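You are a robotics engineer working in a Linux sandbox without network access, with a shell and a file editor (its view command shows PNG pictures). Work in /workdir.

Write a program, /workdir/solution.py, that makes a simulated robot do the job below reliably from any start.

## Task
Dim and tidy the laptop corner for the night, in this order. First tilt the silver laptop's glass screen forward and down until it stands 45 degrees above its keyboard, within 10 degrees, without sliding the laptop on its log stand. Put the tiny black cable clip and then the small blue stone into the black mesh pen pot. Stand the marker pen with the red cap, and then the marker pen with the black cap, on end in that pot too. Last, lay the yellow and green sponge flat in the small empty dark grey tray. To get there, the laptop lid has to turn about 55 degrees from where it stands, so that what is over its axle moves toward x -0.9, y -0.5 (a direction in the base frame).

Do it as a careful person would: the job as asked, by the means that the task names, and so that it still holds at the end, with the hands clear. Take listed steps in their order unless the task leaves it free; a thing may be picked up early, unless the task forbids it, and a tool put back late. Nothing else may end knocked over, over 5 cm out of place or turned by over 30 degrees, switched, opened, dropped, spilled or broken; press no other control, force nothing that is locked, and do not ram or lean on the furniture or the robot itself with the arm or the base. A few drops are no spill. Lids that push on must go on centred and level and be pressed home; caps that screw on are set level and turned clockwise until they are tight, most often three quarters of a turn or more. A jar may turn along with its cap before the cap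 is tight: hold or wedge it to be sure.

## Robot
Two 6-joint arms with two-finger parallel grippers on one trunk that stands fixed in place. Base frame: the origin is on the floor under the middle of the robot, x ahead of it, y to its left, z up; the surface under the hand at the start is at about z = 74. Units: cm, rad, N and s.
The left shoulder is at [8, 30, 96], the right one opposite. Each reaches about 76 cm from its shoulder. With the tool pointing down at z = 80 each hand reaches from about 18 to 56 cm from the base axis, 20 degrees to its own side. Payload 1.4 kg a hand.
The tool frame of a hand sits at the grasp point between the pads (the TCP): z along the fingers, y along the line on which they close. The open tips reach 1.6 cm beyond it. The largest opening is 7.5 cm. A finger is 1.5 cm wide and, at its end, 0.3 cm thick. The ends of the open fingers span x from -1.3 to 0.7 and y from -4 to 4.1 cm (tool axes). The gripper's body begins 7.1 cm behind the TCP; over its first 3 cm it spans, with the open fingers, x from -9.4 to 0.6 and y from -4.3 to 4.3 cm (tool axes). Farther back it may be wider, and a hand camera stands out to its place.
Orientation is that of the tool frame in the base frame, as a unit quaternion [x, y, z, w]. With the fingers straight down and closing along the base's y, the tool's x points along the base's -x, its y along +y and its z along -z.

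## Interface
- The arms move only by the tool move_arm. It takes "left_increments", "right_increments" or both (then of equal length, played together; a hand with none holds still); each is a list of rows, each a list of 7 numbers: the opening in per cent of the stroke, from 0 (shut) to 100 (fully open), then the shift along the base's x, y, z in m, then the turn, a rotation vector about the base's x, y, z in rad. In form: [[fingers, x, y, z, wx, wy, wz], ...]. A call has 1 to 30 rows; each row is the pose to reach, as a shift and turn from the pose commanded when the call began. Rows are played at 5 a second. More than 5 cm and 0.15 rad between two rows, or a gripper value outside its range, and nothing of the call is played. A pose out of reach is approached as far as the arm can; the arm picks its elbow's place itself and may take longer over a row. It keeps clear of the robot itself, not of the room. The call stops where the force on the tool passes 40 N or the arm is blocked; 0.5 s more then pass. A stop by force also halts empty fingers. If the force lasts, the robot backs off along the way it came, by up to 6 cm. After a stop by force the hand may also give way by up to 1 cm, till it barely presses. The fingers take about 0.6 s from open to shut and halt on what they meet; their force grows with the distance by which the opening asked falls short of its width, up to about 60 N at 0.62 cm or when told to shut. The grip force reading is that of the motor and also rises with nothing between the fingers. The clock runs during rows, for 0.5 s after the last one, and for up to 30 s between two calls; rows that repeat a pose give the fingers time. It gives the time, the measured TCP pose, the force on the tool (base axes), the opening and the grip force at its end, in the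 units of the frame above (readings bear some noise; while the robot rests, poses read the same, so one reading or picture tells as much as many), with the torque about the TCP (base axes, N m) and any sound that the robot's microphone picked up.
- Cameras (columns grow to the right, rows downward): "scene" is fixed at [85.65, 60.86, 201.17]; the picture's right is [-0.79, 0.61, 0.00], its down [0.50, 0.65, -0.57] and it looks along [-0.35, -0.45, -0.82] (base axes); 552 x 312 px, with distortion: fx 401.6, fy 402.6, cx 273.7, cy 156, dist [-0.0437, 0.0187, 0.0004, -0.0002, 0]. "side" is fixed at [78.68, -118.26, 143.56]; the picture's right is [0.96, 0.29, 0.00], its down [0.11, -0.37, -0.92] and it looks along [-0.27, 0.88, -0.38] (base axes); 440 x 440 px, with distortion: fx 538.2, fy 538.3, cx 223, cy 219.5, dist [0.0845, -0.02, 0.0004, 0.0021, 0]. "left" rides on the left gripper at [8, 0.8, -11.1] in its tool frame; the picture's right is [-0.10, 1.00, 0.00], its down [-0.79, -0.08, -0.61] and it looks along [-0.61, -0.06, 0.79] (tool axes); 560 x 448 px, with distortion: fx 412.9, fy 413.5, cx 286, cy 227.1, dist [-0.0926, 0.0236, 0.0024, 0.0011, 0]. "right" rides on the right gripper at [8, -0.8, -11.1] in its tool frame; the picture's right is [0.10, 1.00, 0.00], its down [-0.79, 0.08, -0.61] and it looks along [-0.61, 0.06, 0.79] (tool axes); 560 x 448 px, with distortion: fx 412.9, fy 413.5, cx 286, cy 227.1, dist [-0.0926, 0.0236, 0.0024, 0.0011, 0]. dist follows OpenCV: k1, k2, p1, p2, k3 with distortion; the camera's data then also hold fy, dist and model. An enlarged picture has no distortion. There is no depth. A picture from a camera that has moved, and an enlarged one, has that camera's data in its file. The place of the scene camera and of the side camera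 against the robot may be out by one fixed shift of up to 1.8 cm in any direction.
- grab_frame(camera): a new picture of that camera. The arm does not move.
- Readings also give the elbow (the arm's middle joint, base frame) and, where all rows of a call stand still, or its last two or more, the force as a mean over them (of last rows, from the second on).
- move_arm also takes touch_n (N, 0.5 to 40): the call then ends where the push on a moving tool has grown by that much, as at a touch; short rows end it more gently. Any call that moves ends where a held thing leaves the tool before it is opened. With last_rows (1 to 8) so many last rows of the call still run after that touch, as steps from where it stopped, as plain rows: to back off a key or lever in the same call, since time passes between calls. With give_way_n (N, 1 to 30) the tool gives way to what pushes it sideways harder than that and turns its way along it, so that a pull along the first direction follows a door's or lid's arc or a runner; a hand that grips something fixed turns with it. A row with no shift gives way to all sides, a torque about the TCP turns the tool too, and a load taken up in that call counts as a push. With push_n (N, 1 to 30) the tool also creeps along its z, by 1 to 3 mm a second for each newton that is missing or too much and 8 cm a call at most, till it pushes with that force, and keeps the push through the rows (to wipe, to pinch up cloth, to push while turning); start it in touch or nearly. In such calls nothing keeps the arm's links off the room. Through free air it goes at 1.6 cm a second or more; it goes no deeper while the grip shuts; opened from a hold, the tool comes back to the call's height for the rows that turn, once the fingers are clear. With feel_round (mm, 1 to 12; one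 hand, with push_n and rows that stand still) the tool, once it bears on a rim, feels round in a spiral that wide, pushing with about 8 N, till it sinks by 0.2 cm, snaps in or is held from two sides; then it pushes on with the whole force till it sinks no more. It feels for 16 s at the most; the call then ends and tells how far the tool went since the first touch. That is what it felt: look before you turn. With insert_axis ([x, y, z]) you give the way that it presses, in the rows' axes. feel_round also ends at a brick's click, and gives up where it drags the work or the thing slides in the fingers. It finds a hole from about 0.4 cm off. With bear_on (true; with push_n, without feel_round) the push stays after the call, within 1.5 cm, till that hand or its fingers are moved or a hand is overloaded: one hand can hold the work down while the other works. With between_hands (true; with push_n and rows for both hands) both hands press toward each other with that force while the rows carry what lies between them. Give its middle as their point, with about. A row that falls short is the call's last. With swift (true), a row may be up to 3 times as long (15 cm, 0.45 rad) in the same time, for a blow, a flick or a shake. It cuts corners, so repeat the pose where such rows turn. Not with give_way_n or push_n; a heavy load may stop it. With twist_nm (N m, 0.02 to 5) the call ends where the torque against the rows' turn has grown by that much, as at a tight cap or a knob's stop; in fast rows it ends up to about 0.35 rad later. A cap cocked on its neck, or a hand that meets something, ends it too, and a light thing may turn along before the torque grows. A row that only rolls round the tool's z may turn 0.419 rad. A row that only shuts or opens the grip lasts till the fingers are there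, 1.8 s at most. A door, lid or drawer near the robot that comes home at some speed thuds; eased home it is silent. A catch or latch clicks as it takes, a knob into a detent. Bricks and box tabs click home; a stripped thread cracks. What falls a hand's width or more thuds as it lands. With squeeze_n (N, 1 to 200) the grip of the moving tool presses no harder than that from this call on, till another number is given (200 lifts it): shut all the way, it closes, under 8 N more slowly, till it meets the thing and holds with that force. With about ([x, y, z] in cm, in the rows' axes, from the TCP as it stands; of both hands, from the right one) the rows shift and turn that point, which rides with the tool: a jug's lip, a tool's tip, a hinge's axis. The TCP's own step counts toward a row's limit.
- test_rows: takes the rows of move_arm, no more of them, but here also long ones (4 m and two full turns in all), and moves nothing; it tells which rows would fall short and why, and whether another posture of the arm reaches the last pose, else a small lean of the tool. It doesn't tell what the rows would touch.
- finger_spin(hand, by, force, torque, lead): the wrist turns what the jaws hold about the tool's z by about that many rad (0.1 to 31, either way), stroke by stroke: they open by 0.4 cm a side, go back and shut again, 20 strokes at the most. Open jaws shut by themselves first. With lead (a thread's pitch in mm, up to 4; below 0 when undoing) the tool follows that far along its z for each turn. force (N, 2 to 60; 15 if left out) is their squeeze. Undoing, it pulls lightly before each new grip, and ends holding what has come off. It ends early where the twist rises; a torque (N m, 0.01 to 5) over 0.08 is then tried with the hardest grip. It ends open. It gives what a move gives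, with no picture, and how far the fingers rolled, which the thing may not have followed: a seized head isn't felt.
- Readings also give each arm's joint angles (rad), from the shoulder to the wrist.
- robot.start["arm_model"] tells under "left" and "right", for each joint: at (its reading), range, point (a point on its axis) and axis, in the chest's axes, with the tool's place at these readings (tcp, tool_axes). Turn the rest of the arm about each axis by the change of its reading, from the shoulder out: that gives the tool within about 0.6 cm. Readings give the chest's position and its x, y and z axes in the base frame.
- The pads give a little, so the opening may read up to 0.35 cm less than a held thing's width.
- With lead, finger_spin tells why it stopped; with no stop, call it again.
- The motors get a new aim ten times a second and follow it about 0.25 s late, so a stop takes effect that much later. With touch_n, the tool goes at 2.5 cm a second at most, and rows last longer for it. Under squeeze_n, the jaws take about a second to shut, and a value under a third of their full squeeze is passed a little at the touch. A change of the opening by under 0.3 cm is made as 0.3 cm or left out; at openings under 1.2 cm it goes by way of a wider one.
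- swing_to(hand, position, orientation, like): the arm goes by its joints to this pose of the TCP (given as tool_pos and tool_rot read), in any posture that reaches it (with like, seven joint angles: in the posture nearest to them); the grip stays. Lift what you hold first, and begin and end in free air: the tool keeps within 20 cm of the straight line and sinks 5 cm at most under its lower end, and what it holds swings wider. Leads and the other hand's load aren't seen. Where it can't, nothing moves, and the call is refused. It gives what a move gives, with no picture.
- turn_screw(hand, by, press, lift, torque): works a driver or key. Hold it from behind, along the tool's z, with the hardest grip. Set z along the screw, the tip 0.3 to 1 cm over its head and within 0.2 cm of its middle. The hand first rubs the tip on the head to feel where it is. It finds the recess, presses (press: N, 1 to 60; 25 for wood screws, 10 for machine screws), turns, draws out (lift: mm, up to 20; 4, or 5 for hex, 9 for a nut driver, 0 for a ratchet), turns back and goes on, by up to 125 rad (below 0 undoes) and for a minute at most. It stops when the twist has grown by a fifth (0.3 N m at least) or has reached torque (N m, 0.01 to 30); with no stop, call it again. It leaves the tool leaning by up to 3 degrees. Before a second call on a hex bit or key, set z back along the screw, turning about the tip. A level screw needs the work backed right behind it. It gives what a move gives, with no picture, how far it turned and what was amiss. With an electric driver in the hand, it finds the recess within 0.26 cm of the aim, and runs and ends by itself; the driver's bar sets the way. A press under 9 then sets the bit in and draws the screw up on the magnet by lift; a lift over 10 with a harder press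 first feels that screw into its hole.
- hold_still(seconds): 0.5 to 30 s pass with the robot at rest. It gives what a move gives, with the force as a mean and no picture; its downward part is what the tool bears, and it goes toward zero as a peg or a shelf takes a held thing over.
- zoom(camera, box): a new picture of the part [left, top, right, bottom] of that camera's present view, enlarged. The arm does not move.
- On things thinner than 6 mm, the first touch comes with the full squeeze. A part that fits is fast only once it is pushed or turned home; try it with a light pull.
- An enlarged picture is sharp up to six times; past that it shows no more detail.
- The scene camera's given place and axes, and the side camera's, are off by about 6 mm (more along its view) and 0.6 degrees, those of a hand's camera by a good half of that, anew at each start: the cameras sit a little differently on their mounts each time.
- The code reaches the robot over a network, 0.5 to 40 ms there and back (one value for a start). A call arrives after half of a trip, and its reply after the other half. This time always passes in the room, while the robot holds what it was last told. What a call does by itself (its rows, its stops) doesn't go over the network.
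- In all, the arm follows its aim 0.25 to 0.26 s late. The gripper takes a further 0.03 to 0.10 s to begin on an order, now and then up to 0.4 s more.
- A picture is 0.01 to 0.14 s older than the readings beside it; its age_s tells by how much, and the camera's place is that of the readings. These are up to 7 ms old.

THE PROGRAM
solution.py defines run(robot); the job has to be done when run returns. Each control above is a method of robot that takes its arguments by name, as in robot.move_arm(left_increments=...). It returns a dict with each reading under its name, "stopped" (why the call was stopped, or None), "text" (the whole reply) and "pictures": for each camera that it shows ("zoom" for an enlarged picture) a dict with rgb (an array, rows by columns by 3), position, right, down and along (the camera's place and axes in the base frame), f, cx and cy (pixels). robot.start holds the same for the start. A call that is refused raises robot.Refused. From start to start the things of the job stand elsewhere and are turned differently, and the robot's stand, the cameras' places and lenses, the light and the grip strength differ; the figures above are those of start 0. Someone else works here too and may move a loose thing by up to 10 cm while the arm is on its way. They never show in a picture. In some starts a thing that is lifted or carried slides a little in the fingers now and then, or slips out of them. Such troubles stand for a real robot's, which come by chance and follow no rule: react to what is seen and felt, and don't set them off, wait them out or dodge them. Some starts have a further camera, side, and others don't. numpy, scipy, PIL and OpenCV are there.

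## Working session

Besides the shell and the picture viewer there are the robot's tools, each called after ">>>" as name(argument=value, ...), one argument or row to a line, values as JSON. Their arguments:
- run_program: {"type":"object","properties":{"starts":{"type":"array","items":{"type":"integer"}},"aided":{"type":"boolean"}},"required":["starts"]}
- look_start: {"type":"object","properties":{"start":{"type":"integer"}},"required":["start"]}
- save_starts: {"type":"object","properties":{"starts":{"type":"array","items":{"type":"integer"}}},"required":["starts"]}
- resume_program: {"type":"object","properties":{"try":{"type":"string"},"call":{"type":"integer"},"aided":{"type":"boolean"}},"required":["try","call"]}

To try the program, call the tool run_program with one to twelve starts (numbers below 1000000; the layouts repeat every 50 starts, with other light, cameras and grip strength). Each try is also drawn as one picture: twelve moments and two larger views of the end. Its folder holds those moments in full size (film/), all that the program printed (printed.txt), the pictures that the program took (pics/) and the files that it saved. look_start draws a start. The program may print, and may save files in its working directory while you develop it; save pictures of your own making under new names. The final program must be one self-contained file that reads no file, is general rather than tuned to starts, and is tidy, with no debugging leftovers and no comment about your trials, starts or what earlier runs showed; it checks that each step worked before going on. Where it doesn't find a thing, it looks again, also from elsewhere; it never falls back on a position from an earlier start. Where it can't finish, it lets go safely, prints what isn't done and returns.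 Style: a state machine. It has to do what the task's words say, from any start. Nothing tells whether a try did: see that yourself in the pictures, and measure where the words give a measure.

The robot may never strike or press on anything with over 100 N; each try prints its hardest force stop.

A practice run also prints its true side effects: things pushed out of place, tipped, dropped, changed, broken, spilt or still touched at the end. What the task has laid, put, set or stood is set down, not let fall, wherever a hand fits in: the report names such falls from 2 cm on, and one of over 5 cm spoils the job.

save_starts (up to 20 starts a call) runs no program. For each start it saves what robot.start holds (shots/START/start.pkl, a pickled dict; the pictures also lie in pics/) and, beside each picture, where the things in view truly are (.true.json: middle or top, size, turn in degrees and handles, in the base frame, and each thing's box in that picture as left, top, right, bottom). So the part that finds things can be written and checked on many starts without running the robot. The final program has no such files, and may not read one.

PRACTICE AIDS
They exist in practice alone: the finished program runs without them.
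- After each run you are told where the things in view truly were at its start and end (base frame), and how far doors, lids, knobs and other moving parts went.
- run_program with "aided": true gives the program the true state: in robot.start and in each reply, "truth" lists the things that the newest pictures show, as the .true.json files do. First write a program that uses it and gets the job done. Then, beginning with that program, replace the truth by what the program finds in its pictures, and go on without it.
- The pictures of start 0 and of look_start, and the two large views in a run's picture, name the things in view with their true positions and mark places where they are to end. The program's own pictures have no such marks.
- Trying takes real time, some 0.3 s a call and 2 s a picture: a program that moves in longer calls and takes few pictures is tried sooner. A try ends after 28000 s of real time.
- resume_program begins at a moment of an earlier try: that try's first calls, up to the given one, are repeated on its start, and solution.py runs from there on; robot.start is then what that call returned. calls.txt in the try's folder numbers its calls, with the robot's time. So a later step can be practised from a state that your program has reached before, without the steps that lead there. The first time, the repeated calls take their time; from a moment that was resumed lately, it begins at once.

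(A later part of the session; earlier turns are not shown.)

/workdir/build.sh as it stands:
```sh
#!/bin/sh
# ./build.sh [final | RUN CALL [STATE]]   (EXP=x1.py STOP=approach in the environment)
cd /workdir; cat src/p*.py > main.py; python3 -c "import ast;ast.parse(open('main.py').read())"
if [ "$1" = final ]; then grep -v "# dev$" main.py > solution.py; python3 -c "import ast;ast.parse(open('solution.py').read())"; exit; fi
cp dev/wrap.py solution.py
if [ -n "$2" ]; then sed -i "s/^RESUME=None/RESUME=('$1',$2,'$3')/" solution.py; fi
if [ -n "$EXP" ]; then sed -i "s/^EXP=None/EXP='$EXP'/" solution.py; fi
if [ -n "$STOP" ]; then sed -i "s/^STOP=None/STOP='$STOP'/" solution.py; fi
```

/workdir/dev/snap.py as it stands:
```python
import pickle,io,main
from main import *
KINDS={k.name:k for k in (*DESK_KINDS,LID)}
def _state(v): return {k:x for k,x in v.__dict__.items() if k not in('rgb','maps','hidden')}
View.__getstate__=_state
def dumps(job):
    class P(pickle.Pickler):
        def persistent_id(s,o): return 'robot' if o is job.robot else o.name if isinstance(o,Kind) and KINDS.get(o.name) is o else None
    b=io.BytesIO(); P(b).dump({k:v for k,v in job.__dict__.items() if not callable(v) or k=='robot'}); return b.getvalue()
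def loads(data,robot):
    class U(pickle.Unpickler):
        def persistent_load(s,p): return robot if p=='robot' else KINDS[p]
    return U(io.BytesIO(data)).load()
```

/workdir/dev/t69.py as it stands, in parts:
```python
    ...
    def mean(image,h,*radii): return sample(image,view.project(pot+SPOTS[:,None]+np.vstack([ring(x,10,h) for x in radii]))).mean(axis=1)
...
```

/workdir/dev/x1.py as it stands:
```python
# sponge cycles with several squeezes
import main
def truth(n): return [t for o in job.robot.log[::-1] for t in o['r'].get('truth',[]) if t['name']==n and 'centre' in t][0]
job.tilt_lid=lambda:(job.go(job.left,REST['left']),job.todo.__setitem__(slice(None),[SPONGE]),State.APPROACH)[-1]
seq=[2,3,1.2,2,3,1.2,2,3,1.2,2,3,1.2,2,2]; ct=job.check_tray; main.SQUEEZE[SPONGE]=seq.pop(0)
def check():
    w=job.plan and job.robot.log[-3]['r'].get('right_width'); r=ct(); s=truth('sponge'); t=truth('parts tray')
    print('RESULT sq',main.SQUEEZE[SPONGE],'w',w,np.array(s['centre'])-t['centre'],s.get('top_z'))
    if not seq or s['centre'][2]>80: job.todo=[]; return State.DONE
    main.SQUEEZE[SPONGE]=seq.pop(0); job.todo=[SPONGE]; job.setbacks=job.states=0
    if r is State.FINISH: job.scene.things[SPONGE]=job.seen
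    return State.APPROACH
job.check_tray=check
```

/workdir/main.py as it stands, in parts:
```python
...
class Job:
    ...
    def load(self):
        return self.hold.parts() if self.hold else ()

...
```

```bash
cd /workdir && cat src/p6_job.py
```

```text
# -------------------------------------------------------------------------------------- job

def stance(x, y, z, heading, tilt):
    return shift(x, y, z) @ pointing(heading, tilt)


def down_to(pose, *heights):
    return [shift(z=height) @ pose for height in (*heights, 0)]


DESK_VIEWS = [stance(*values) for values in (
    (40, -28, 96, 0, 0.4), (40, -24, 100, 1.2, 0.4), (32, -44, 98, 0.8, -0.1), (26, -42, 95, 0.7, 0.3),
    (24, -30, 97, 0.2, 0), (22, -10, 98, 0.3, 0), (30, -22, 100, -0.7, 0.1), (32, -26, 100, -1.1, 0.3))]
FURTHER_DESK_VIEWS = [stance(*values) for values in (
    (46, -42, 96, -0.5, 0.2), (50, -30, 96, 0.3, 0.35), (46, -16, 97, 0.9, 0.35), (32, -8, 96, 1.0, 0.1),
    (26, -20, 94, 0.4, -0.3), (28, -44, 95, -0.8, -0.2))]
LID_VIEWS = {"right": [stance(28, -22, 106, 0.8, 1.1), stance(28, -10, 98, 0.9, 1.2), stance(32, -16, 98, 0.8, 1.2)],
             "left": [stance(32, 32, 98, 0, 1.0), stance(24, 26, 106, 0.4, 0.9), stance(32, 20, 98, 0.4, 1.1)]}
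REST = {"right": stance(28, -36, 98, 0, 0.2), "left": stance(24, 48, 98, 0.7, 0.2)}

LID_GOAL, LID_TOLERANCE = 45 * DEG, 6 * DEG
SQUEEZE = {CLIP: 15, STONE: 25, RED_MARKER: 25, BLACK_MARKER: 25, SPONGE: 2}
GRIP_WIDTH = {CLIP: (1.0, 3.0), STONE: (1.8, 3.8), RED_MARKER: (1.2, 2.3), BLACK_MARKER: (1.2, 2.3), SPONGE: (2.0, 7.0)}
STEPS = {LID: "tilt the laptop's screen to 45 degrees", CLIP: "put the cable clip into the pot",
         STONE: "put the blue stone into the pot", RED_MARKER: "stand the marker with the red cap in the pot",
         BLACK_MARKER: "stand the marker with the black cap in the pot", SPONGE: "lay the sponge in the tray"}
ON_FLOOR, IN_POT = 1.0, 3.2          # a marker held up between these heights has met the stone or the clip
MOST_SETBACKS, MOST_STATES, MOST_PROBES = 8, 70, 5       # for each step
MOST_PUSH = 2.2                      # once the markers have pushed the pot so far, no more spots are tried
MOST_TIME = 1090.0


class State(Enum):
    SURVEY = auto()
    FIND_LID = auto()
    TILT_LID = auto()
    CHECK_LID = auto()
    SEARCH = auto()
    APPROACH = auto()
    GRASP = auto()
    AIM = auto()
    PUT_IN = auto()
    OFFER = auto()
    STAND = auto()
    LAY = auto()
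    RELEASE = auto()
    SET_DOWN = auto()
    CHECK_POT = auto()
    CHECK_TRAY = auto()
    RECOVER = auto()
    FINISH = auto()
    DONE = auto()


class Job:
    """The state machine. Each state is a method of the same name that returns the next state."""

    def __init__(self, robot):
        self.robot = robot
        self.right, self.left = Arm(robot, "right"), Arm(robot, "left")
        self.scene = Scene([self.right, self.left])
        self.todo = list(STEPS)
        self.plan = None
        self.hold = None
        self.feet = {}                   # the end that each marker in the pot stands on
        self.lost = set()                # the things that have to be searched for
        self.sought = set()              # those that have been, in this step
        self.released = False            # whether the thing was last seen in or over its place ...
        self.gone = False                # ... and has since been looked for all over the desk in vain
        self.watching = None             # while the left hand looks at the pot, its first picture
        self.unpushed = None             # the pot as it stood before the first marker
        self.setbacks = self.states = self.blind_looks = self.short_pulls = 0

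    def run(self):
        state = State.SURVEY
        while state is not State.DONE:
            self.states += 1
            try:
                state = getattr(self, state.name.lower())()
            except (Setback, self.robot.Refused) as trouble:
                print(f"Setback in {state.name}: {trouble}")
                if isinstance(trouble, Cornered) and self.plan:
                    self.scene.failures.append(self.plan.pose)
                self.setbacks += 1
                state = State.DONE if state is State.FINISH else State.RECOVER
            for view in self.scene.views:
                view.maps.clear()
            spent = self.setbacks > MOST_SETBACKS or self.states > MOST_STATES or self.right.time > MOST_TIME
            if spent and state is not State.DONE:
                state = State.FINISH
        for kind in self.todo:
            print(f"Not done: {STEPS[kind]}.")

    # Helpers

    @property
    def kind(self):
        return self.todo[0]

    @property
    def target(self):
        return TRAY if self.kind is SPONGE else POT

    @property
    def load(self):
        return self.hold.parts() if self.hold else ()

    def step_done(self):
        print(f"Done: {STEPS[self.todo.pop(0)]}.")
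        self.released = self.gone = False
        self.lost, self.sought = set(), set()
        self.setbacks = self.states = self.blind_looks = 0
        return State.APPROACH if self.todo else State.FINISH

    def lose(self, kind):
        self.lost.add(kind)
        return Setback(f"the {kind.name} is not where it was")

    def room(self, arm, *ignore):
        return Room(self.scene, arm, self.hold if arm is self.right else None, ignore)

    def go(self, arm, pose, *ignore):
        goal = arm.solve(pose)
        if goal is None:
            raise Setback("a pose is out of reach")
        arm.follow(self.room(arm, *ignore).route(goal, max(arm.width, arm.opening)))

    def look(self, arm):
        picture = self.robot.grab_frame(camera=arm.side)["pictures"][arm.side]
        return View(arm, picture, self.load if arm is self.right else ())

    def tour(self, arm, poses):
        """Pictures from those of the poses that are clear, one after the other."""
        for pose in poses:
            if self.room(arm).gap([pose], arm.width) > 1.5:
                with suppress(Cornered):
                    self.go(arm, pose)
                    yield self.look(arm)

    def sight(self, kind):
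        """Takes a picture, brings the scene up to date with it and returns a thing as it lies from the hand."""
        view = self.look(self.right)
        sighting = self.scene.observe(view, kind)
        if sighting:
            view.play[:] = 0
            view.reset()
            fit(sighting, [view], NEARBY)
        return sighting

    def inspect(self, kind):
        """Two pictures of the pot or the tray from different sides."""
        arm = self.right
        if not self.hold:
            arm.opening = STROKE
        room = self.room(arm, kind if kind is TRAY else None)
        poses = viewpoints(room, self.scene.things[kind], max(arm.width, arm.opening), self.load)
        views = list(islice(self.tour(arm, poses), 2))
        if not views:
            raise Setback(f"the {kind.name} can't be looked at")
        return views

    def inspect_pot(self):
        """Two pictures of the pot, and what they show in it."""
        views, pot = self.inspect(POT), self.scene.things[POT].copy()
        if fit(pot, views, NEARBY) < 0.8 * SURE:
            if POT not in self.sought:
                raise self.lose(POT)
            pot = self.scene.things[POT]
        feet = {marker: foot for marker, foot in self.feet.items() if not self.hold or marker is not self.kind}
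        return views, self.scene.look_into(pot, views, feet)

    def watch(self):
        """Takes the pot's place and the held marker's pose from the left hand's camera."""
        arm, scene, tool = self.left, self.scene, self.right.tool()
        if not self.watching:
            poses = watchpoints(self.room(arm), tool, self.hold)
            if not poses:
                raise Setback("the left hand has no view of the pot")
            arm.opening = STROKE
            self.go(arm, poses[3 * self.blind_looks % len(poses)])
        view = self.look(arm)
        if not self.watching:
            self.watching = view
            scene.align(view)
        view.play = self.watching.play
        view.reset()
        for part in hand_parts(self.right.width):
            view.hide(apply(tool, part))
        pot = scene.things[POT].copy()
        quality = fit_rim(pot, [view], 3.0)
        print("pot", round(quality, 2), pot.state[:3] - scene.things[POT].state[:3], end=" ")  # dev
        hold = find_held(view, tool, self.hold)
        if hold is None or quality < 0.7 * SURE:
            self.blind_looks += 1
            raise Setback("the left camera does not show the marker over the pot")
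        self.hold, scene.things[POT] = hold, pot

    def park(self):
        if self.watching:
            self.go(self.left, REST["left"])
            self.watching = None

    def along(self, way):
        """The poses that take the held marker along a planned way."""
        middle = self.scene.things[POT].state[:3]
        return [standing_pose(self.hold, self.plan.heading, middle + foot, lean) for foot, lean in way]

    def sound(self, way):
        """Takes the held marker down along a way and tells by how much its foot stays above the floor."""
        poses = self.along(way)
        self.right.slide(poses[0])
        self.right.descend(poses[1:], within=0.9)
        short = (self.right.tool() - poses[-1])[2, 3]
        print("short", round(short, 2), "spot", way[-1][0], "score", round(self.plan.score, 1))  # dev
        if ON_FLOOR < short <= IN_POT:
            self.scene.block(way[-1][0][:2])
        return short

    def let_go(self, opening, retreat):
        """Opens the fingers where they are and withdraws them by this vector."""
        self.right.grip(opening)
        self.hold = None
        self.right.slide(shift(*retreat) @ self.right.tool(), pace=1.5)

    def let_go_of_sponge(self):
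        """A fingertip that rubs up the sponge's side catches in it, and the hand swerves toward the robot as
        it begins to rise. So it begins before the fingers open, and goes on a little outward."""
        self.right.slide(shift(z=0.9) @ self.right.tool(), pace=0.5)
        self.let_go(STROKE, 2.8 * UP + 0.25 * toward(self.right.joints[0]))

    # The lid

    def survey(self):
        self.left.opening = 0
        self.left.slide(placed(self.left.tool(), np.array([26, self.left.tool()[1, 3], 95])))
        self.scene.survey(list(self.tour(self.right, DESK_VIEWS)))
        return State.FIND_LID

    def find_lid(self):
        for arm in (self.right, self.left):
            arm.opening = 0
            sightings = (self.scene.find_lid(view) for view in self.tour(arm, LID_VIEWS[arm.side]))
            if not list(islice(filter(None, sightings), 2)):
                raise Setback(f"the {arm.side} camera does not show the laptop's screen")
        return State.TILT_LID

    def tilt_lid(self):
        """Draws the lid forward; after a pull that fell short, with the fingers lower and a little farther."""
        arm, lid, extra = self.left, self.scene.things[LID], min(self.short_pulls, 2)
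        lowered = Thing(LID, lid.state - (0, 0, 0.6 * extra, 0, 0))
        poses = plan_tilting(self.room(arm, LID), lowered, LID_GOAL + (1 - 2 * extra) * DEG)
        if poses is None:
            raise Setback("the lid is out of reach")
        self.go(arm, poses[0])
        arm.slide(poses[0], within=0.7)
        if arm.lower(poses[1], within=0.7) > 1.5:
            raise Setback("the fingers did not get behind the lid")
        try:
            arm.follow([arm.solve(pose) for pose in poses[2:-1]], pace=1.0)
        finally:
            edge = apply(arm.tool(), HOOK) - lid.state[:3]
            self.scene.things[LID] = Thing(LID, np.r_[lid.state[:4], np.arctan2(edge[2], edge @ toward(lid.state[3]))])
        arm.slide(poses[-1])
        self.go(arm, REST["left"])
        return State.CHECK_LID

    def check_lid(self):
        angles = (self.scene.measure_lid(view) for view in self.tour(self.right, LID_VIEWS["right"][::-1]))
        angle = next(filter(None, angles), None)
        if angle is None:
            raise Setback("the laptop's screen does not show")
        print(f"The screen stands at {angle / DEG:.0f} degrees.")
        if angle > LID_GOAL + LID_TOLERANCE:
            self.short_pulls += 1
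            raise Setback("the lid is not yet far enough down")
        return self.step_done() if angle > LID_GOAL - 10 * DEG else State.FINISH

    # Taking a thing

    def search(self):
        """Looks over the desk, near the hand first, till it has found what is lost."""
        arm, scene, views = self.right, self.scene, []
        then = State.AIM if self.hold else State.CHECK_POT if self.released and POT in self.lost else State.APPROACH
        self.lost |= {POT, TRAY, self.kind if then is State.APPROACH else POT} - scene.things.keys()
        self.sought |= self.lost
        if not self.hold:
            arm.opening = STROKE
        hidden = hand_mask(arm, arm.opening, self.load)
        near = np.r_[ring(4, 6, DESK), ring(10, 12, DESK)] + arm.tool()[:3, 3] * [1, 1, 0]
        poses = sorted(DESK_VIEWS, key=lambda pose: -share_in_view(arm, pose, hidden, near))
        for view in self.tour(arm, poses + FURTHER_DESK_VIEWS):
            if scene.observe(view, POT):
                self.lost.discard(POT)
            views.append(view)
            if len(views) % 2 == 0:
                self.lost = scene.renew(self.lost, views)
                if not self.lost:
                    return then
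        if self.lost == {self.kind} and self.released and self.target is POT:
            self.gone = True
            return State.CHECK_POT
        self.setbacks += 3
        raise Setback("not to be found: " + ", ".join(kind.name for kind in self.lost))

    def approach(self):
        arm, kind = self.right, self.kind
        if not {kind, POT, TRAY} <= self.scene.things.keys():
            return State.SEARCH
        thing = self.scene.things[kind].copy()
        plan = self.plan = plan_grasp(self.scene, arm, thing)[0]
        if plan is None:
            self.lost.add(kind)
            raise Setback(f"there is no way to take the {kind.name}")
        arm.opening = plan.opening
        grip = invert(thing.pose) @ plan.pose
        for pose in (*viewpoints(self.room(arm, kind), thing, plan.opening, like=plan.pose)[:1], None):
            self.go(arm, shift(z=HOVER) @ plan.pose if pose is None else pose)
            sighting = self.sight(kind)
            if sighting is None:
                self.scene.failures.append(plan.pose)
                raise self.lose(kind)
            if sighting.distance(thing) > 1.2:
                return State.APPROACH
            sighting.state[2] = thing.state[2]
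            if kind is STONE:
                sighting.state[3] = thing.state[3]
            plan.pose = sighting.pose @ grip
        return State.GRASP

    def grasp(self):
        arm, plan, kind = self.right, self.plan, self.kind
        if arm.descend(down_to(plan.pose, 4.0, 2.2)) > 0.8:
            self.scene.failures.append(plan.pose)
            raise Setback(f"the fingers did not get round the {kind.name}")
        missed = invert(arm.tool()) @ plan.pose
        arm.grip(0, squeeze_n=SQUEEZE[kind])
        narrowest, widest = GRIP_WIDTH[kind]
        if not narrowest < arm.width < widest:
            arm.grip(plan.opening)
            if self.scene.things[kind].cue:
                self.lost.add(kind)
            raise Setback(f"the fingers missed the {kind.name}")
        self.hold = Hold(kind, missed @ plan.hold.pose, plan.hold.foot, arm.width)
        self.released = False
        del self.scene.things[kind]
        arm.slide(shift(z=HOVER) @ plan.pose, pace=1.5)
        return State.AIM

    # Placing it

    def aim(self):
        """Makes sure where the pot or the tray is and, for a marker, where there is room."""
        arm, target = self.right, self.scene.things[self.target]
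        plan = plan_placing(self.scene, arm, self.hold)
        if plan is None:
            return State.SET_DOWN
        if self.kind in MARKERS:
            self.inspect_pot()
            return State.OFFER
        room, like = (self.room(arm, TRAY), plan.pose) if self.kind is SPONGE else (self.room(arm), None)
        for pose in viewpoints(room, target, arm.width, self.load, like)[:3]:
            self.go(arm, pose)
            sighting = self.sight(self.target)
            if sighting:
                self.scene.things[self.target] = resting(self.target, sighting.pose)
                break
        else:
            if self.target not in self.sought:
                raise self.lose(self.target)
        return State.LAY if self.kind is SPONGE else State.PUT_IN

    def put_in(self):
        arm, pot = self.right, self.scene.things[POT].copy()
        plan = plan_placing(self.scene, arm, self.hold)
        if plan is None:
            return State.SET_DOWN
        above = (DESK + POT_HEIGHT + 3 - apply(plan.pose, (0, 0, TIP))[2]) * UP
        self.go(arm, shift(*above) @ plan.pose)
        self.released = True
        self.scene.stir()
        sighting = self.sight(POT)
        if sighting is None and self.setbacks == 0 or sighting and sighting.distance(pot) > 1.5:
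            raise Setback("the pot does not show under the hand")
        pose = shift(*((sighting or pot).state - pot.state)[:2]) @ plan.pose
        short = arm.descend(down_to(pose, above[2] - 1.3, above[2] - 2.6), within=0.5)
        if short >= 1.0 or arm.width < self.hold.width - 0.6:
            self.scene.failures.append(pose)
            raise Setback(f"the {self.kind.name} did not get into the pot")
        self.let_go(plan.opening, above)
        arm.grip(0)
        if arm.width > 0.5:
            self.hold = replace(self.plan.hold, width=arm.width)
            raise Setback(f"the {self.kind.name} stayed in the fingers")
        return State.CHECK_POT

    def offer(self):
        """Holds the marker over the pot, till the left camera shows it there as planned."""
        plan = self.plan = plan_placing(self.scene, self.right, self.hold)
        if plan is None:
            return State.SET_DOWN
        planned = self.along(plan.way_in)[0]
        self.go(self.right, planned)
        self.released, self.feet[self.kind] = True, self.hold.foot
        self.watch()
        way = self.along(plan.way_in + plan.way_up)
        clear = self.room(self.right).gap(way, plan.opening, landing=True) > 0
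        return State.STAND if clear and np.linalg.norm(difference(planned, way[0])) < 1.2 else State.OFFER

    def stand(self):
        """Lowers the marker's foot to the floor. Where it meets the stone or the clip, other spots are tried."""
        arm, scene, plan = self.right, self.scene, self.plan
        above, short = self.along(plan.way_in)[0], self.sound(plan.way_in[1:])
        scene.stir()
        self.unpushed = self.unpushed or scene.things[POT].copy()
        may_probe = len(scene.blocked) <= MOST_PROBES and scene.things[POT].distance(self.unpushed) < MOST_PUSH
        if ON_FLOOR < short <= IN_POT and may_probe:
            aside = plan_aside(scene, self.room(arm), self.hold, plan)
            if aside:
                plan, short = aside, self.sound(aside.way_in)
        if short > IN_POT or short > ON_FLOOR and may_probe:
            arm.slide(above, pace=2.0)
            if short > IN_POT:
                scene.failures.append(plan.pose)
                raise Setback(f"the {self.kind.name} did not get into the pot")
            return State.AIM
        *inward, upright = (shift(z=short * (short > ON_FLOOR)) @ pose for pose in self.along(plan.way_up))
        for pose in inward[bool(scene.standing):]:
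            arm.slide(pose, within=0.4, pace=0.8)
        arm.lower(upright, within=0.4)
        ends = apply(arm.tool(), self.hold.ends())
        print("ends", (ends - scene.things[POT].state[:3]).ravel())  # dev
        retreat, room = (ends[1] - ends[0]) * 0.45, self.room(arm)
        roomy = (width for width in (6.0, 5.0, 4.2) if room.gap(down_to(arm.tool(), 3), width, landing=True) > 0.8)
        scene.standing[self.kind] = np.linspace(*ends, 18) - scene.things[POT].state[:3]
        scene.blocked.clear()
        self.let_go(next(roomy, plan.opening), retreat)
        self.park()
        return State.CHECK_POT

    def lay(self):
        arm = self.right
        plan = plan_placing(self.scene, arm, self.hold)
        if plan is None:
            return State.SET_DOWN
        self.go(arm, shift(z=HOVER) @ plan.pose, TRAY)
        if arm.descend(down_to(plan.pose, 4.4, 3.0, 1.7), within=0.3) > 0.7:
            raise Setback("the sponge did not get into the tray")
        return State.RELEASE

    def release(self):
        """Lets go of the sponge. If it then hangs on a finger, setting it down and gripping it anew frees it."""
        arm, seated = self.right, self.right.tool()
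        self.let_go_of_sponge()
        sponge = search_tray([self.look(arm)], self.scene.things[TRAY])
        if sponge and sponge.state[2] < DESK + TRAY_FLOOR + 0.7 or self.setbacks > MOST_SETBACKS - 4:
            arm.slide(shift(z=HOVER) @ seated)
            return State.CHECK_TRAY
        print("The sponge has not stayed in the tray.")
        self.setbacks += 1
        arm.lower(seated)
        arm.grip(0, squeeze_n=SQUEEZE[SPONGE])
        return State.RELEASE

    def set_down(self):
        """Puts the held thing on a bare part of the desk, where it can be taken in a better way."""
        arm, hold = self.right, self.hold
        self.park()
        plans = plan_setting_down(self.room(arm), hold)
        if not plans:
            raise Setback("there is no bare place on the desk")
        rests = [(plan, resting(hold.kind, plan.pose @ hold.pose)) for plan in plans]
        handy = (rest for rest in rests if plan_grasp(self.scene, arm, rest[1])[1])
        plan, thing = next(handy, rests[0])
        self.go(arm, shift(z=HOVER) @ plan.pose)
        arm.descend(down_to(plan.pose, 3.5, 1.5), within=0.3)
        if hold.kind is SPONGE:
            self.let_go_of_sponge()
        else:
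            self.let_go(plan.opening, HOVER * UP)
        self.scene.things[hold.kind] = thing
        return State.APPROACH

    # Checks

    def check_pot(self):
        kind, (views, shown) = self.kind, self.inspect_pot()
        for view in views:
            view.hide(apply(self.scene.things[POT].pose, POT.points))
        if not (kind in shown and kind in MARKERS) and self.scene.find(kind, views, self.scene.things[POT]):
            raise Setback(f"the {kind.name} lies beside the pot")
        return self.step_done() if kind in shown or self.gone else State.SEARCH

    def check_tray(self):
        views, tray = self.inspect(TRAY), self.scene.things[TRAY].copy()
        sponge = search_tray(views, tray)
        if sponge is None:
            raise Setback("the sponge does not show in the tray")
        bulk = apply(sponge.pose, LAID_SPONGES[-1].points)
        for view in views:
            view.hide(bulk)
        refine(tray, views, (12, 7, 4), NEARBY)
        corners = np.abs(apply(invert(tray.pose), bulk)[:, :2])
        print("sponge", corners.max(axis=0), tray.state - self.scene.things[TRAY].state)  # dev
        if abs(sponge.state[4]) < 0.1 and np.all(corners < np.array(TRAY_INSIDE) / 2 + 0.5):
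            return self.step_done()
        self.scene.things[SPONGE] = Thing(SPONGE, (*sponge.state[:3], sponge.state[3] - np.pi / 2, 0), "not sponge")
        self.setbacks += 1
        return State.APPROACH

    # Setbacks and the end

    def recover(self):
        """Lifts the hands clear and takes stock."""
        for arm in (self.left, self.right):
            room = self.room(arm)
            if room.clearance(arm.joints, arm.width) < AMPLE:
                arm.slide(arm.tool(room.raised(arm.joints, HOVER, arm.width)), pace=2.0)
        self.park()
        if self.kind is LID:
            if LID not in self.scene.things or self.scene.things[LID].state[4] > 80 * DEG:
                return State.FIND_LID
            self.go(self.left, REST["left"])
            return State.TILT_LID if self.scene.things[LID].state[4] > LID_GOAL + LID_TOLERANCE else State.CHECK_LID
        if self.hold:
            self.right.grip(0, squeeze_n=SQUEEZE[self.kind])
            if self.right.width < GRIP_WIDTH[self.kind][0]:
                self.hold = None
        if self.lost or not (self.hold or self.kind in self.scene.things):
            return State.SEARCH
        return State.AIM if self.hold else State.APPROACH

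    def finish(self):
        if self.hold:
            self.set_down()
        for arm in (self.right, self.left):
            self.go(arm, REST[arm.side])
        return State.DONE


def run(robot):
    cv2.setNumThreads(1)
    Job(robot).run()
```

```bash
cd /workdir && cat dev/t112.py && cat src/p4_scene.py
```

```text
from t86 import *
import re,os
rows=[]
for run in sys.argv[1:]:
    if not os.path.exists(f'/workdir/runs/{run}/snaps.pkl'): continue
    Sn=pickle.load(open(f'/workdir/runs/{run}/snaps.pkl','rb')); tr=open(f'/workdir/runs/{run}/trace.txt').read(); G=Log(run); base=getattr(G,'base',0)
    for c,s in re.findall(r'\[(\d+) t\d+\] stand short ([-\d.]+)',tr):
        c=int(c); _,D=job(run,c,len(Sn[c])-1); S=D['scene']; a=D['right']; h=D['hold']; i=c-base+3
        a.read(G.L[i]['r']); T=[t for t in G.truth(i) if 'centre' in t]; P=[t for t in T if t['name']=='pen pot']; M=[t for t in T if t['name']=='marker pen' and t['centre'][2]>84]
        if not P or not M: continue
        t=M[0]; tl=np.radians(t['tilt']); ax=np.r_[np.cos(tl)*toward(np.radians(t['yaw']))[:2],np.sin(tl)]; ax*=np.sign(ax[2])
        e=apply(a.tool(),h.ends()); pe=S.things[POT].state[:3]; pt=np.array(P[0]['centre'])*[1,1,0]+[0,0,74]
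        prev=max(k for k,l in Sn.items() if k<=c and any(n=='offer' for n,_ in l)); _,D0=job(run,prev,[n for n,_ in Sn[prev]].index('offer'))
        e0=apply(a.tool(),D0['hold'].ends()); p0=D0['scene'].things[POT].state[:3]
        m=np.array(t['centre']); L=D['left'].tool()[:3,3]-pt; L=L[:2]/np.linalg.norm(L[:2])
        rows.append((run,c,float(s),m-e.mean(0),pt-pe,m-e0.mean(0),pt-p0,L))
pickle.dump(rows,open('/tmp/rows.pkl','wb'))
# ------------------------------------------------------------------------------------ scene

SURE = 0.55                          # the match from which a thing counts as seen
NEARBY = np.array([1.0, 1.0, 0.1, 0.3, 1e-3])
FLOOR_STEPS = np.linalg.norm(FLOOR_SPOTS[:, None] - FLOOR_SPOTS, axis=2)
# Dropped into the pot, the stone and the clip mostly come to rest some way from its middle.
FLOOR_HABITS = -np.array([[0.8], [1.8]]) * (np.linalg.norm(FLOOR_SPOTS, axis=1) - [[1.4], [2.0]]) ** 2


class Scene:
    """What all the pictures tell together: where the things are and how the arms err."""

    def __init__(self, arms):
        self.arms = arms
        self.views = []
        self.things = {}
        self.odds = 0 * FLOOR_HABITS     # what the pictures tell of where the stone and the clip lie in the pot ...
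        self.lying = {}                  # ... and their likeliest places, from its middle
        self.standing = {}               # points along the markers in the pot, from its middle
        self.blocked = []                # places at which a marker did not reach the pot's floor
        self.failures = []               # tool poses in which something went wrong
        self.bare = np.zeros(MAP_X.shape, bool)       # the cells of the map in which the desk has been seen
        self.clutter = np.full(MAP_X.shape, 99.0, np.float32)

    def attach(self, thing, view, sighting):
        """Counts the edges round a sighting in one picture as those of this thing."""
        view.outlines[thing] = view.outline(sighting, 3)

    def adjust(self, scales=(6, 3, 2), arms=None):
        """Fits the arms' errors, each picture's joint play and all things to all edges that these arms have seen."""
        arms = arms or self.arms
        views = [view for view in self.views if view.outlines and view.arm in arms]
        things = list(dict.fromkeys(thing for view in views for thing in view.outlines))
        sizes = [ARM_ERRORS] * len(arms) + [6] * len(views) + [5] * len(things)
        slots = dict(zip([*arms, *views, *things], np.split(np.arange(sum(sizes)), np.cumsum(sizes))))
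        stiffness = np.concatenate([np.ones(sum(sizes) - 5 * len(things))] + [t.leeway ** -2.0 for t in things])
        for scale in scales:
            strain = np.concatenate([arm.errors for arm in arms] + [view.play for view in views]
                                    + [thing.state - thing.expected for thing in things])
            matrix, pull = np.diag(stiffness), stiffness * strain
            for view in views:
                for thing, outline in view.outlines.items():
                    errors, by_state, by_camera = view.misfit(outline, thing)
                    rows = np.c_[by_camera @ view.motion, by_state]
                    slot = np.r_[slots[view.arm], slots[view], slots[thing]]
                    weighted = rows.T * weights(errors, scale)
                    matrix[np.ix_(slot, slot)] += weighted @ rows
                    pull[slot] += weighted @ errors
            step = -np.linalg.solve(matrix, pull)
            for arm in arms:
                arm.calibrate(arm.errors + step[slots[arm]])
            for thing in things:
                thing.state += step[slots[thing]]
            for view in views:
                view.play += step[slots[view]]
            for view in self.views:
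                view.camera = view.locate(np.r_[view.arm.errors, view.play])

    def survey(self, views):
        """Calibrates an arm on the plainest things in its pictures, then finds all things in them."""
        find_fingertips(views)
        self.views += views
        for kind in (SPONGE, TRAY, POT, RED_MARKER, STONE):
            finds = [(view, sighting) for view in views
                     for quality, sighting in search(kind, [view], most=2) if quality > SURE]
            groups = [[(view, other) for view, other in finds if sighting.resembles(other)] for _, sighting in finds]
            group = max(groups, key=len, default=[])
            if len(group) > 1:
                thing = group[0][1].copy()
                for view, sighting in group:
                    sighting.state[3] = thing.state[3] + wrapped(sighting.state[3] - thing.state[3], kind.period)
                    self.attach(thing, view, sighting)
        self.adjust((200, 60, 20, 8, 4, 2, 2))
        for view in views:
            view.outlines.clear()
        self.map_clutter(views)
        for kind in DESK_KINDS:
            self.find(kind, views)
        self.adjust()
        self.map_clutter(views)

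    def renew(self, kinds, views):
        """Finds these things anew, wherever they are now; returns those that the pictures do not show.
        The black marker is found before the clip, which its cap resembles."""
        sought = [kind for kind in DESK_KINDS if kind in kinds or kind is BLACK_MARKER and CLIP in kinds]
        earlier = {kind: self.things.pop(kind) for kind in sought if kind in self.things}
        self.map_clutter(views)
        near = {kind: earlier.get(kind) for kind in (POT, TRAY)}
        missing = {kind for kind in sought if self.find(kind, views, near.get(kind)) is None} & kinds
        if len(views) > 4:
            missing -= {kind for kind in missing & {CLIP, STONE, *MARKERS} if self.find_fallen(kind, views)}
        self.things = {**earlier, **self.things}
        self.adjust()
        self.map_clutter(views)
        return missing

    def observe(self, view, wanted=None):
        """Adds a picture; returns the wanted thing as it shows it, if that is about where it was."""
        self.views.append(view)
        sightings = {kind: self.confirm(kind, view, kind in (wanted, POT)) for kind in DESK_KINDS}
        self.adjust((4, 2))
        return sightings.get(wanted)

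    def find(self, kind, views, near=None):
        """Searches these pictures for a thing, if asked only near where it was, and takes note of what it finds."""
        harmless = (kind, LID, TRAY if kind is SPONGE else None)
        others = [thing for other, thing in self.things.items() if other not in harmless]
        for quality, thing in search(kind, views):
            taken = any(other.covers(thing.state[:3], 0.3) for other in others)
            if quality > SURE and self.lies_free(thing, views) and not taken and thing.distance(near or thing) < 14:
                self.things[kind] = thing
                for view in views:
                    self.confirm(kind, view)
                return thing
        return None

    def find_fallen(self, kind, views):
        """Searches these pictures for a thing that has fallen onto the tray or the sponge, and takes note of it."""
        for support in filter(None, map(self.things.get, (TRAY, SPONGE))):
            useful = sorted(views, key=lambda view: -view.sees(support))[:5]
            thing = (search_propped if kind in MARKERS else search_on_top)(kind, useful, support)
            if thing:
                self.things[kind] = thing
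                return thing
        return None

    def lies_free(self, thing, views):
        """Whether there is bare desk round a thing, as there is not round a key or a knot that looks like it.
        The pictures of a small thing have to show all round it, or it may be the corner of a larger one."""
        length, width, _ = thing.kind.size
        close, wide = (apply(thing.pose, slab(length + 2 * gap, width + 2 * gap, width / 2 + gap, 0, 0, steps=7))
                       for gap in (1.2, 2.2))
        shown = [view.clear(close) & (view.sees(thing) > 0.9) for view in views]
        whole = thing.kind not in (CLIP, STONE) or np.any(shown, axis=0).mean() > 0.9
        return whole and np.mean(self.from_clutter(np.r_[close, wide]) > 0) > 0.4

    def confirm(self, kind, view, follow=False):
        """The thing as this picture shows it, if it shows it where it was; to follow it, also a little way off."""
        thing = self.things.get(kind)
        if thing is None or view.sees(thing) < (0.25 if follow else 0.6):
            return None
        sighting = thing.copy()
        seen = fit(sighting, [view], NEARBY) > SURE * (0.6 if follow and kind in (*MARKERS, CLIP) else 0.9)
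        if seen and (follow or sighting.distance(thing) < 1.0):
            if sighting.distance(thing) > 1.0:
                thing = self.things[kind] = sighting.copy()
            if thing.cue is None:
                self.attach(thing, view, sighting)
        if kind is POT and (seen or view.sees(thing) < 0.6):
            view.hide(apply(thing.pose, kind.points))
        return sighting if seen else None

    def look_into(self, pot, views, feet):
        """Takes from these pictures where the pot is, how the markers with these feet stand in it and where the
        stone and the clip lie. Returns which of them show in it."""
        self.things[POT] = pot
        odds = np.array([floor_odds(view, pot) for view in views])
        self.odds += odds.sum(axis=0) * [[STONE not in self.things], [1]]
        stone, clip = self.odds + FLOOR_HABITS
        pairs = stone[:, None] + clip - 3 * ramp(FLOOR_STEPS, 2.6, 1.6)
        self.lying = dict(zip((STONE, CLIP), FLOOR_SPOTS[list(np.unravel_index(pairs.argmax(), pairs.shape)), :2]))
        plainest = (odds.mean(axis=0) + FLOOR_HABITS / 3).max(axis=1)
        print("lying", *self.lying.values(), plainest, end=" ")  # dev
        shown = {kind for kind, odds in zip((STONE, CLIP), plainest) if odds > 1.2}
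        for marker, foot in feet.items():
            before = self.standing.get(marker, np.linspace(0, 2 * MARKER_END * UP, 18))
            quality, points = search_standing(marker, foot, views, pot, before)
            print("standing", marker.name[16:19], round(quality, 2), points[[0, -1]].ravel())  # dev
            if quality > 0.45:
                self.standing[marker] = points
                shown.add(marker)
                for view in views:
                    view.hide((pot.state[:3] + points[:, None] + disc(0.6, 0, 0)).reshape(-1, 3))
        return shown

    def block(self, spot):
        """Takes note that a marker met something over this spot, most likely on the side of the stone or the clip."""
        nearest = min(self.lying.values(), key=lambda place: np.linalg.norm(place - spot))
        self.blocked.append(0.7 * spot + 0.3 * nearest)

    def stir(self):
        """Allows for the things on the pot's floor having been pushed about."""
        odds = self.odds - self.odds.max(axis=1, keepdims=True)
        self.odds = (odds[:, None] - 0.3 * FLOOR_STEPS ** 2).max(axis=2)

    def align(self, view):
        """Calibrates an arm so that this picture shows the pot where the other arm has found it."""
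        pot = self.things[POT].copy()
        sightings = [Thing(POT, pot.state + [0, 0, lift, 0, 0]) for lift in (0, -1.2, 1.2)]
        quality, sighting = max(((fit_rim(seed, [view], 4.0), seed) for seed in sightings), key=lambda find: find[0])
        print("align", round(quality, 2), sighting.state[:3] - pot.state[:3])  # dev
        if quality > 0.7 * SURE:
            pot.leeway = np.array([0.1, 0.1, 0.03, 1.0, 1e-3])
            self.views.append(view)
            self.attach(pot, view, sighting)
            self.adjust((100, 30, 10, 4, 2), [view.arm])
            self.views.pop()

    def find_lid(self, view):
        """The lid as this picture shows it, or None."""
        quality, sighting = search_lid(view)
        if quality < SURE:
            return None
        self.views.append(view)
        self.attach(self.things.setdefault(LID, sighting.copy()), view, sighting)
        view.reset()
        self.adjust((100, 30, 10, 4, 2))
        return sighting

    def measure_lid(self, view):
        """The lid's angle in this picture, or None."""
        seeds = [Thing(LID, np.r_[self.things[LID].state[:4], angle]) for angle in np.arange(15, 115, 5) * DEG]
        fits = [refine(seed, [view], (14, 7, 4), np.array([0.7, 0.7, 0.7, 0.03, 0.1])) for seed in seeds]
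        lid = max(fits, key=lambda fit: match(fit, [view]))
        if match(lid, [view]) < SURE:
            return None
        self.things[LID].state[4] = lid.state[4]
        return lid.state[4]

    def map_clutter(self, views):
        """Finds, for each cell, how far it is from anything that is neither bare desk nor a known thing."""
        values, shown = from_above(views, "desk", DESK)
        known = np.zeros(MAP_X.shape, np.uint8)
        for kind, thing in self.things.items():
            if kind is not LID:
                corners = apply(thing.pose, slab(*kind.size[:2], 0.5, 0, 0))[:, :2]
                cv2.fillConvexPoly(known, hull(cells_at(corners)).astype(np.int32), 1)
        self.bare |= ((values * shown).max(axis=0) > 0.5) | (cv2.dilate(known, round_brush(7)) > 0)
        bare = cv2.morphologyEx(self.bare.astype(np.uint8), cv2.MORPH_CLOSE, round_brush(3))
        _, labels = cv2.connectedComponents(cv2.morphologyEx(bare, cv2.MORPH_OPEN, round_brush(4)))
        desk = labels == np.bincount(labels.ravel(), labels.ravel() > 0).argmax()
        front = MAP_X[0, np.argmax(desk.sum(axis=0) > 20 / CELL)]
        free = (desk | (MAP_X < front + 1)).astype(np.uint8)
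        self.clutter = CELL * (cv2.distanceTransform(free, cv2.DIST_L2, 3)
                               - cv2.distanceTransform(1 - free, cv2.DIST_L2, 3))

    def from_clutter(self, points):
        """How far these points are from clutter, as seen from above; below 0 within it."""
        return sample(self.clutter, np.clip(cells_at(points), 0, np.array(MAP_X.shape[::-1]) - 1))
```

```bash
cd /workdir/dev && python3 - <<'E'
import pickle,numpy as np
R=pickle.load(open('/tmp/rows.pkl','rb'))
print(len(R))
dm=np.array([r[3] for r in R])[:,:2]; dp=np.array([r[4] for r in R])[:,:2]; dm0=np.array([r[5] for r in R])[:,:2]; dp0=np.array([r[6] for r in R])[:,:2]
for w in (0,.25,.5,.75,1):
    e=dm-(w*dp0+(1-w)*dp)
    n=np.linalg.norm(e,axis=1)
    print(w,e.mean(0).round(2),e.std(0).round(2),np.sqrt((n**2).mean()).round(2),np.percentile(n,[50,90,95,100]).round(2))
print(np.percentile(np.linalg.norm(dp-dp0,axis=1),[50,90,95,100]))
E
```

```text
99
0 [-0.24  0.1 ] [0.29 0.34] 0.52 [0.34 0.76 0.89 2.  ]
0.25 [-0.24  0.09] [0.27 0.32] 0.49 [0.31 0.7  0.84 1.98]
0.5 [-0.24  0.09] [0.25 0.31] 0.47 [0.32 0.69 0.79 1.96]
0.75 [-0.24  0.09] [0.24 0.3 ] 0.47 [0.34 0.66 0.74 1.94]
1 [-0.25  0.09] [0.24 0.31] 0.47 [0.34 0.65 0.76 1.93]
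[0.21       0.42376516 0.53699273 0.83630138]
```

```bash
cd /workdir && ./build.sh && cp -r src dev/src_v8 && head -20 solution.py
```

```text
import sys,time,traceback,pickle,os,json,zlib; sys.path[:0]=['/workdir','/workdir/dev']
import numpy as np, main
from main import *
from rec import Rec
import snap
np.set_printoptions(precision=2,suppress=True,linewidth=170)
RESUME=None
STOP=None
EXP=None
def run(robot):
    import resource; print({k:v for k,v in os.environ.items() if 'THREAD' in k},cv2.getNumThreads()); cv2.setNumThreads(1); R=Rec(robot); t0=time.process_time(); first=None
    if RESUME:
        first,data=pickle.load(open(f'/workdir/runs/{RESUME[0]}/snaps.pkl','rb'))[RESUME[1]][0]
        job=Job.__new__(Job); R.log[0]['origin']=RESUME
        job.__dict__.update(Job(Rec(type('R',(),dict(Refused=robot.Refused,start=pickle.load(open(f'/workdir/runs/{RESUME[0]}/start.pkl','rb')))))).__dict__)
        job.__dict__.update(snap.loads(zlib.decompress(data),R)); job.survey=lambda:State[(RESUME[2] or first).upper()]
        for v in job.scene.views: v.maps={}
        if 'right_width' in robot.start: job.right.read(robot.start); job.left.read(robot.start)
        R.log[0]['r']={**{k:v for k,v in pickle.load(open(f'/workdir/runs/{RESUME[0]}/start.pkl','rb')).items() if k=='pictures'},**R.log[0]['r']}
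        pickle.dump(pickle.load(open(f'/workdir/runs/{RESUME[0]}/start.pkl','rb')),open('start.pkl','wb'))
```

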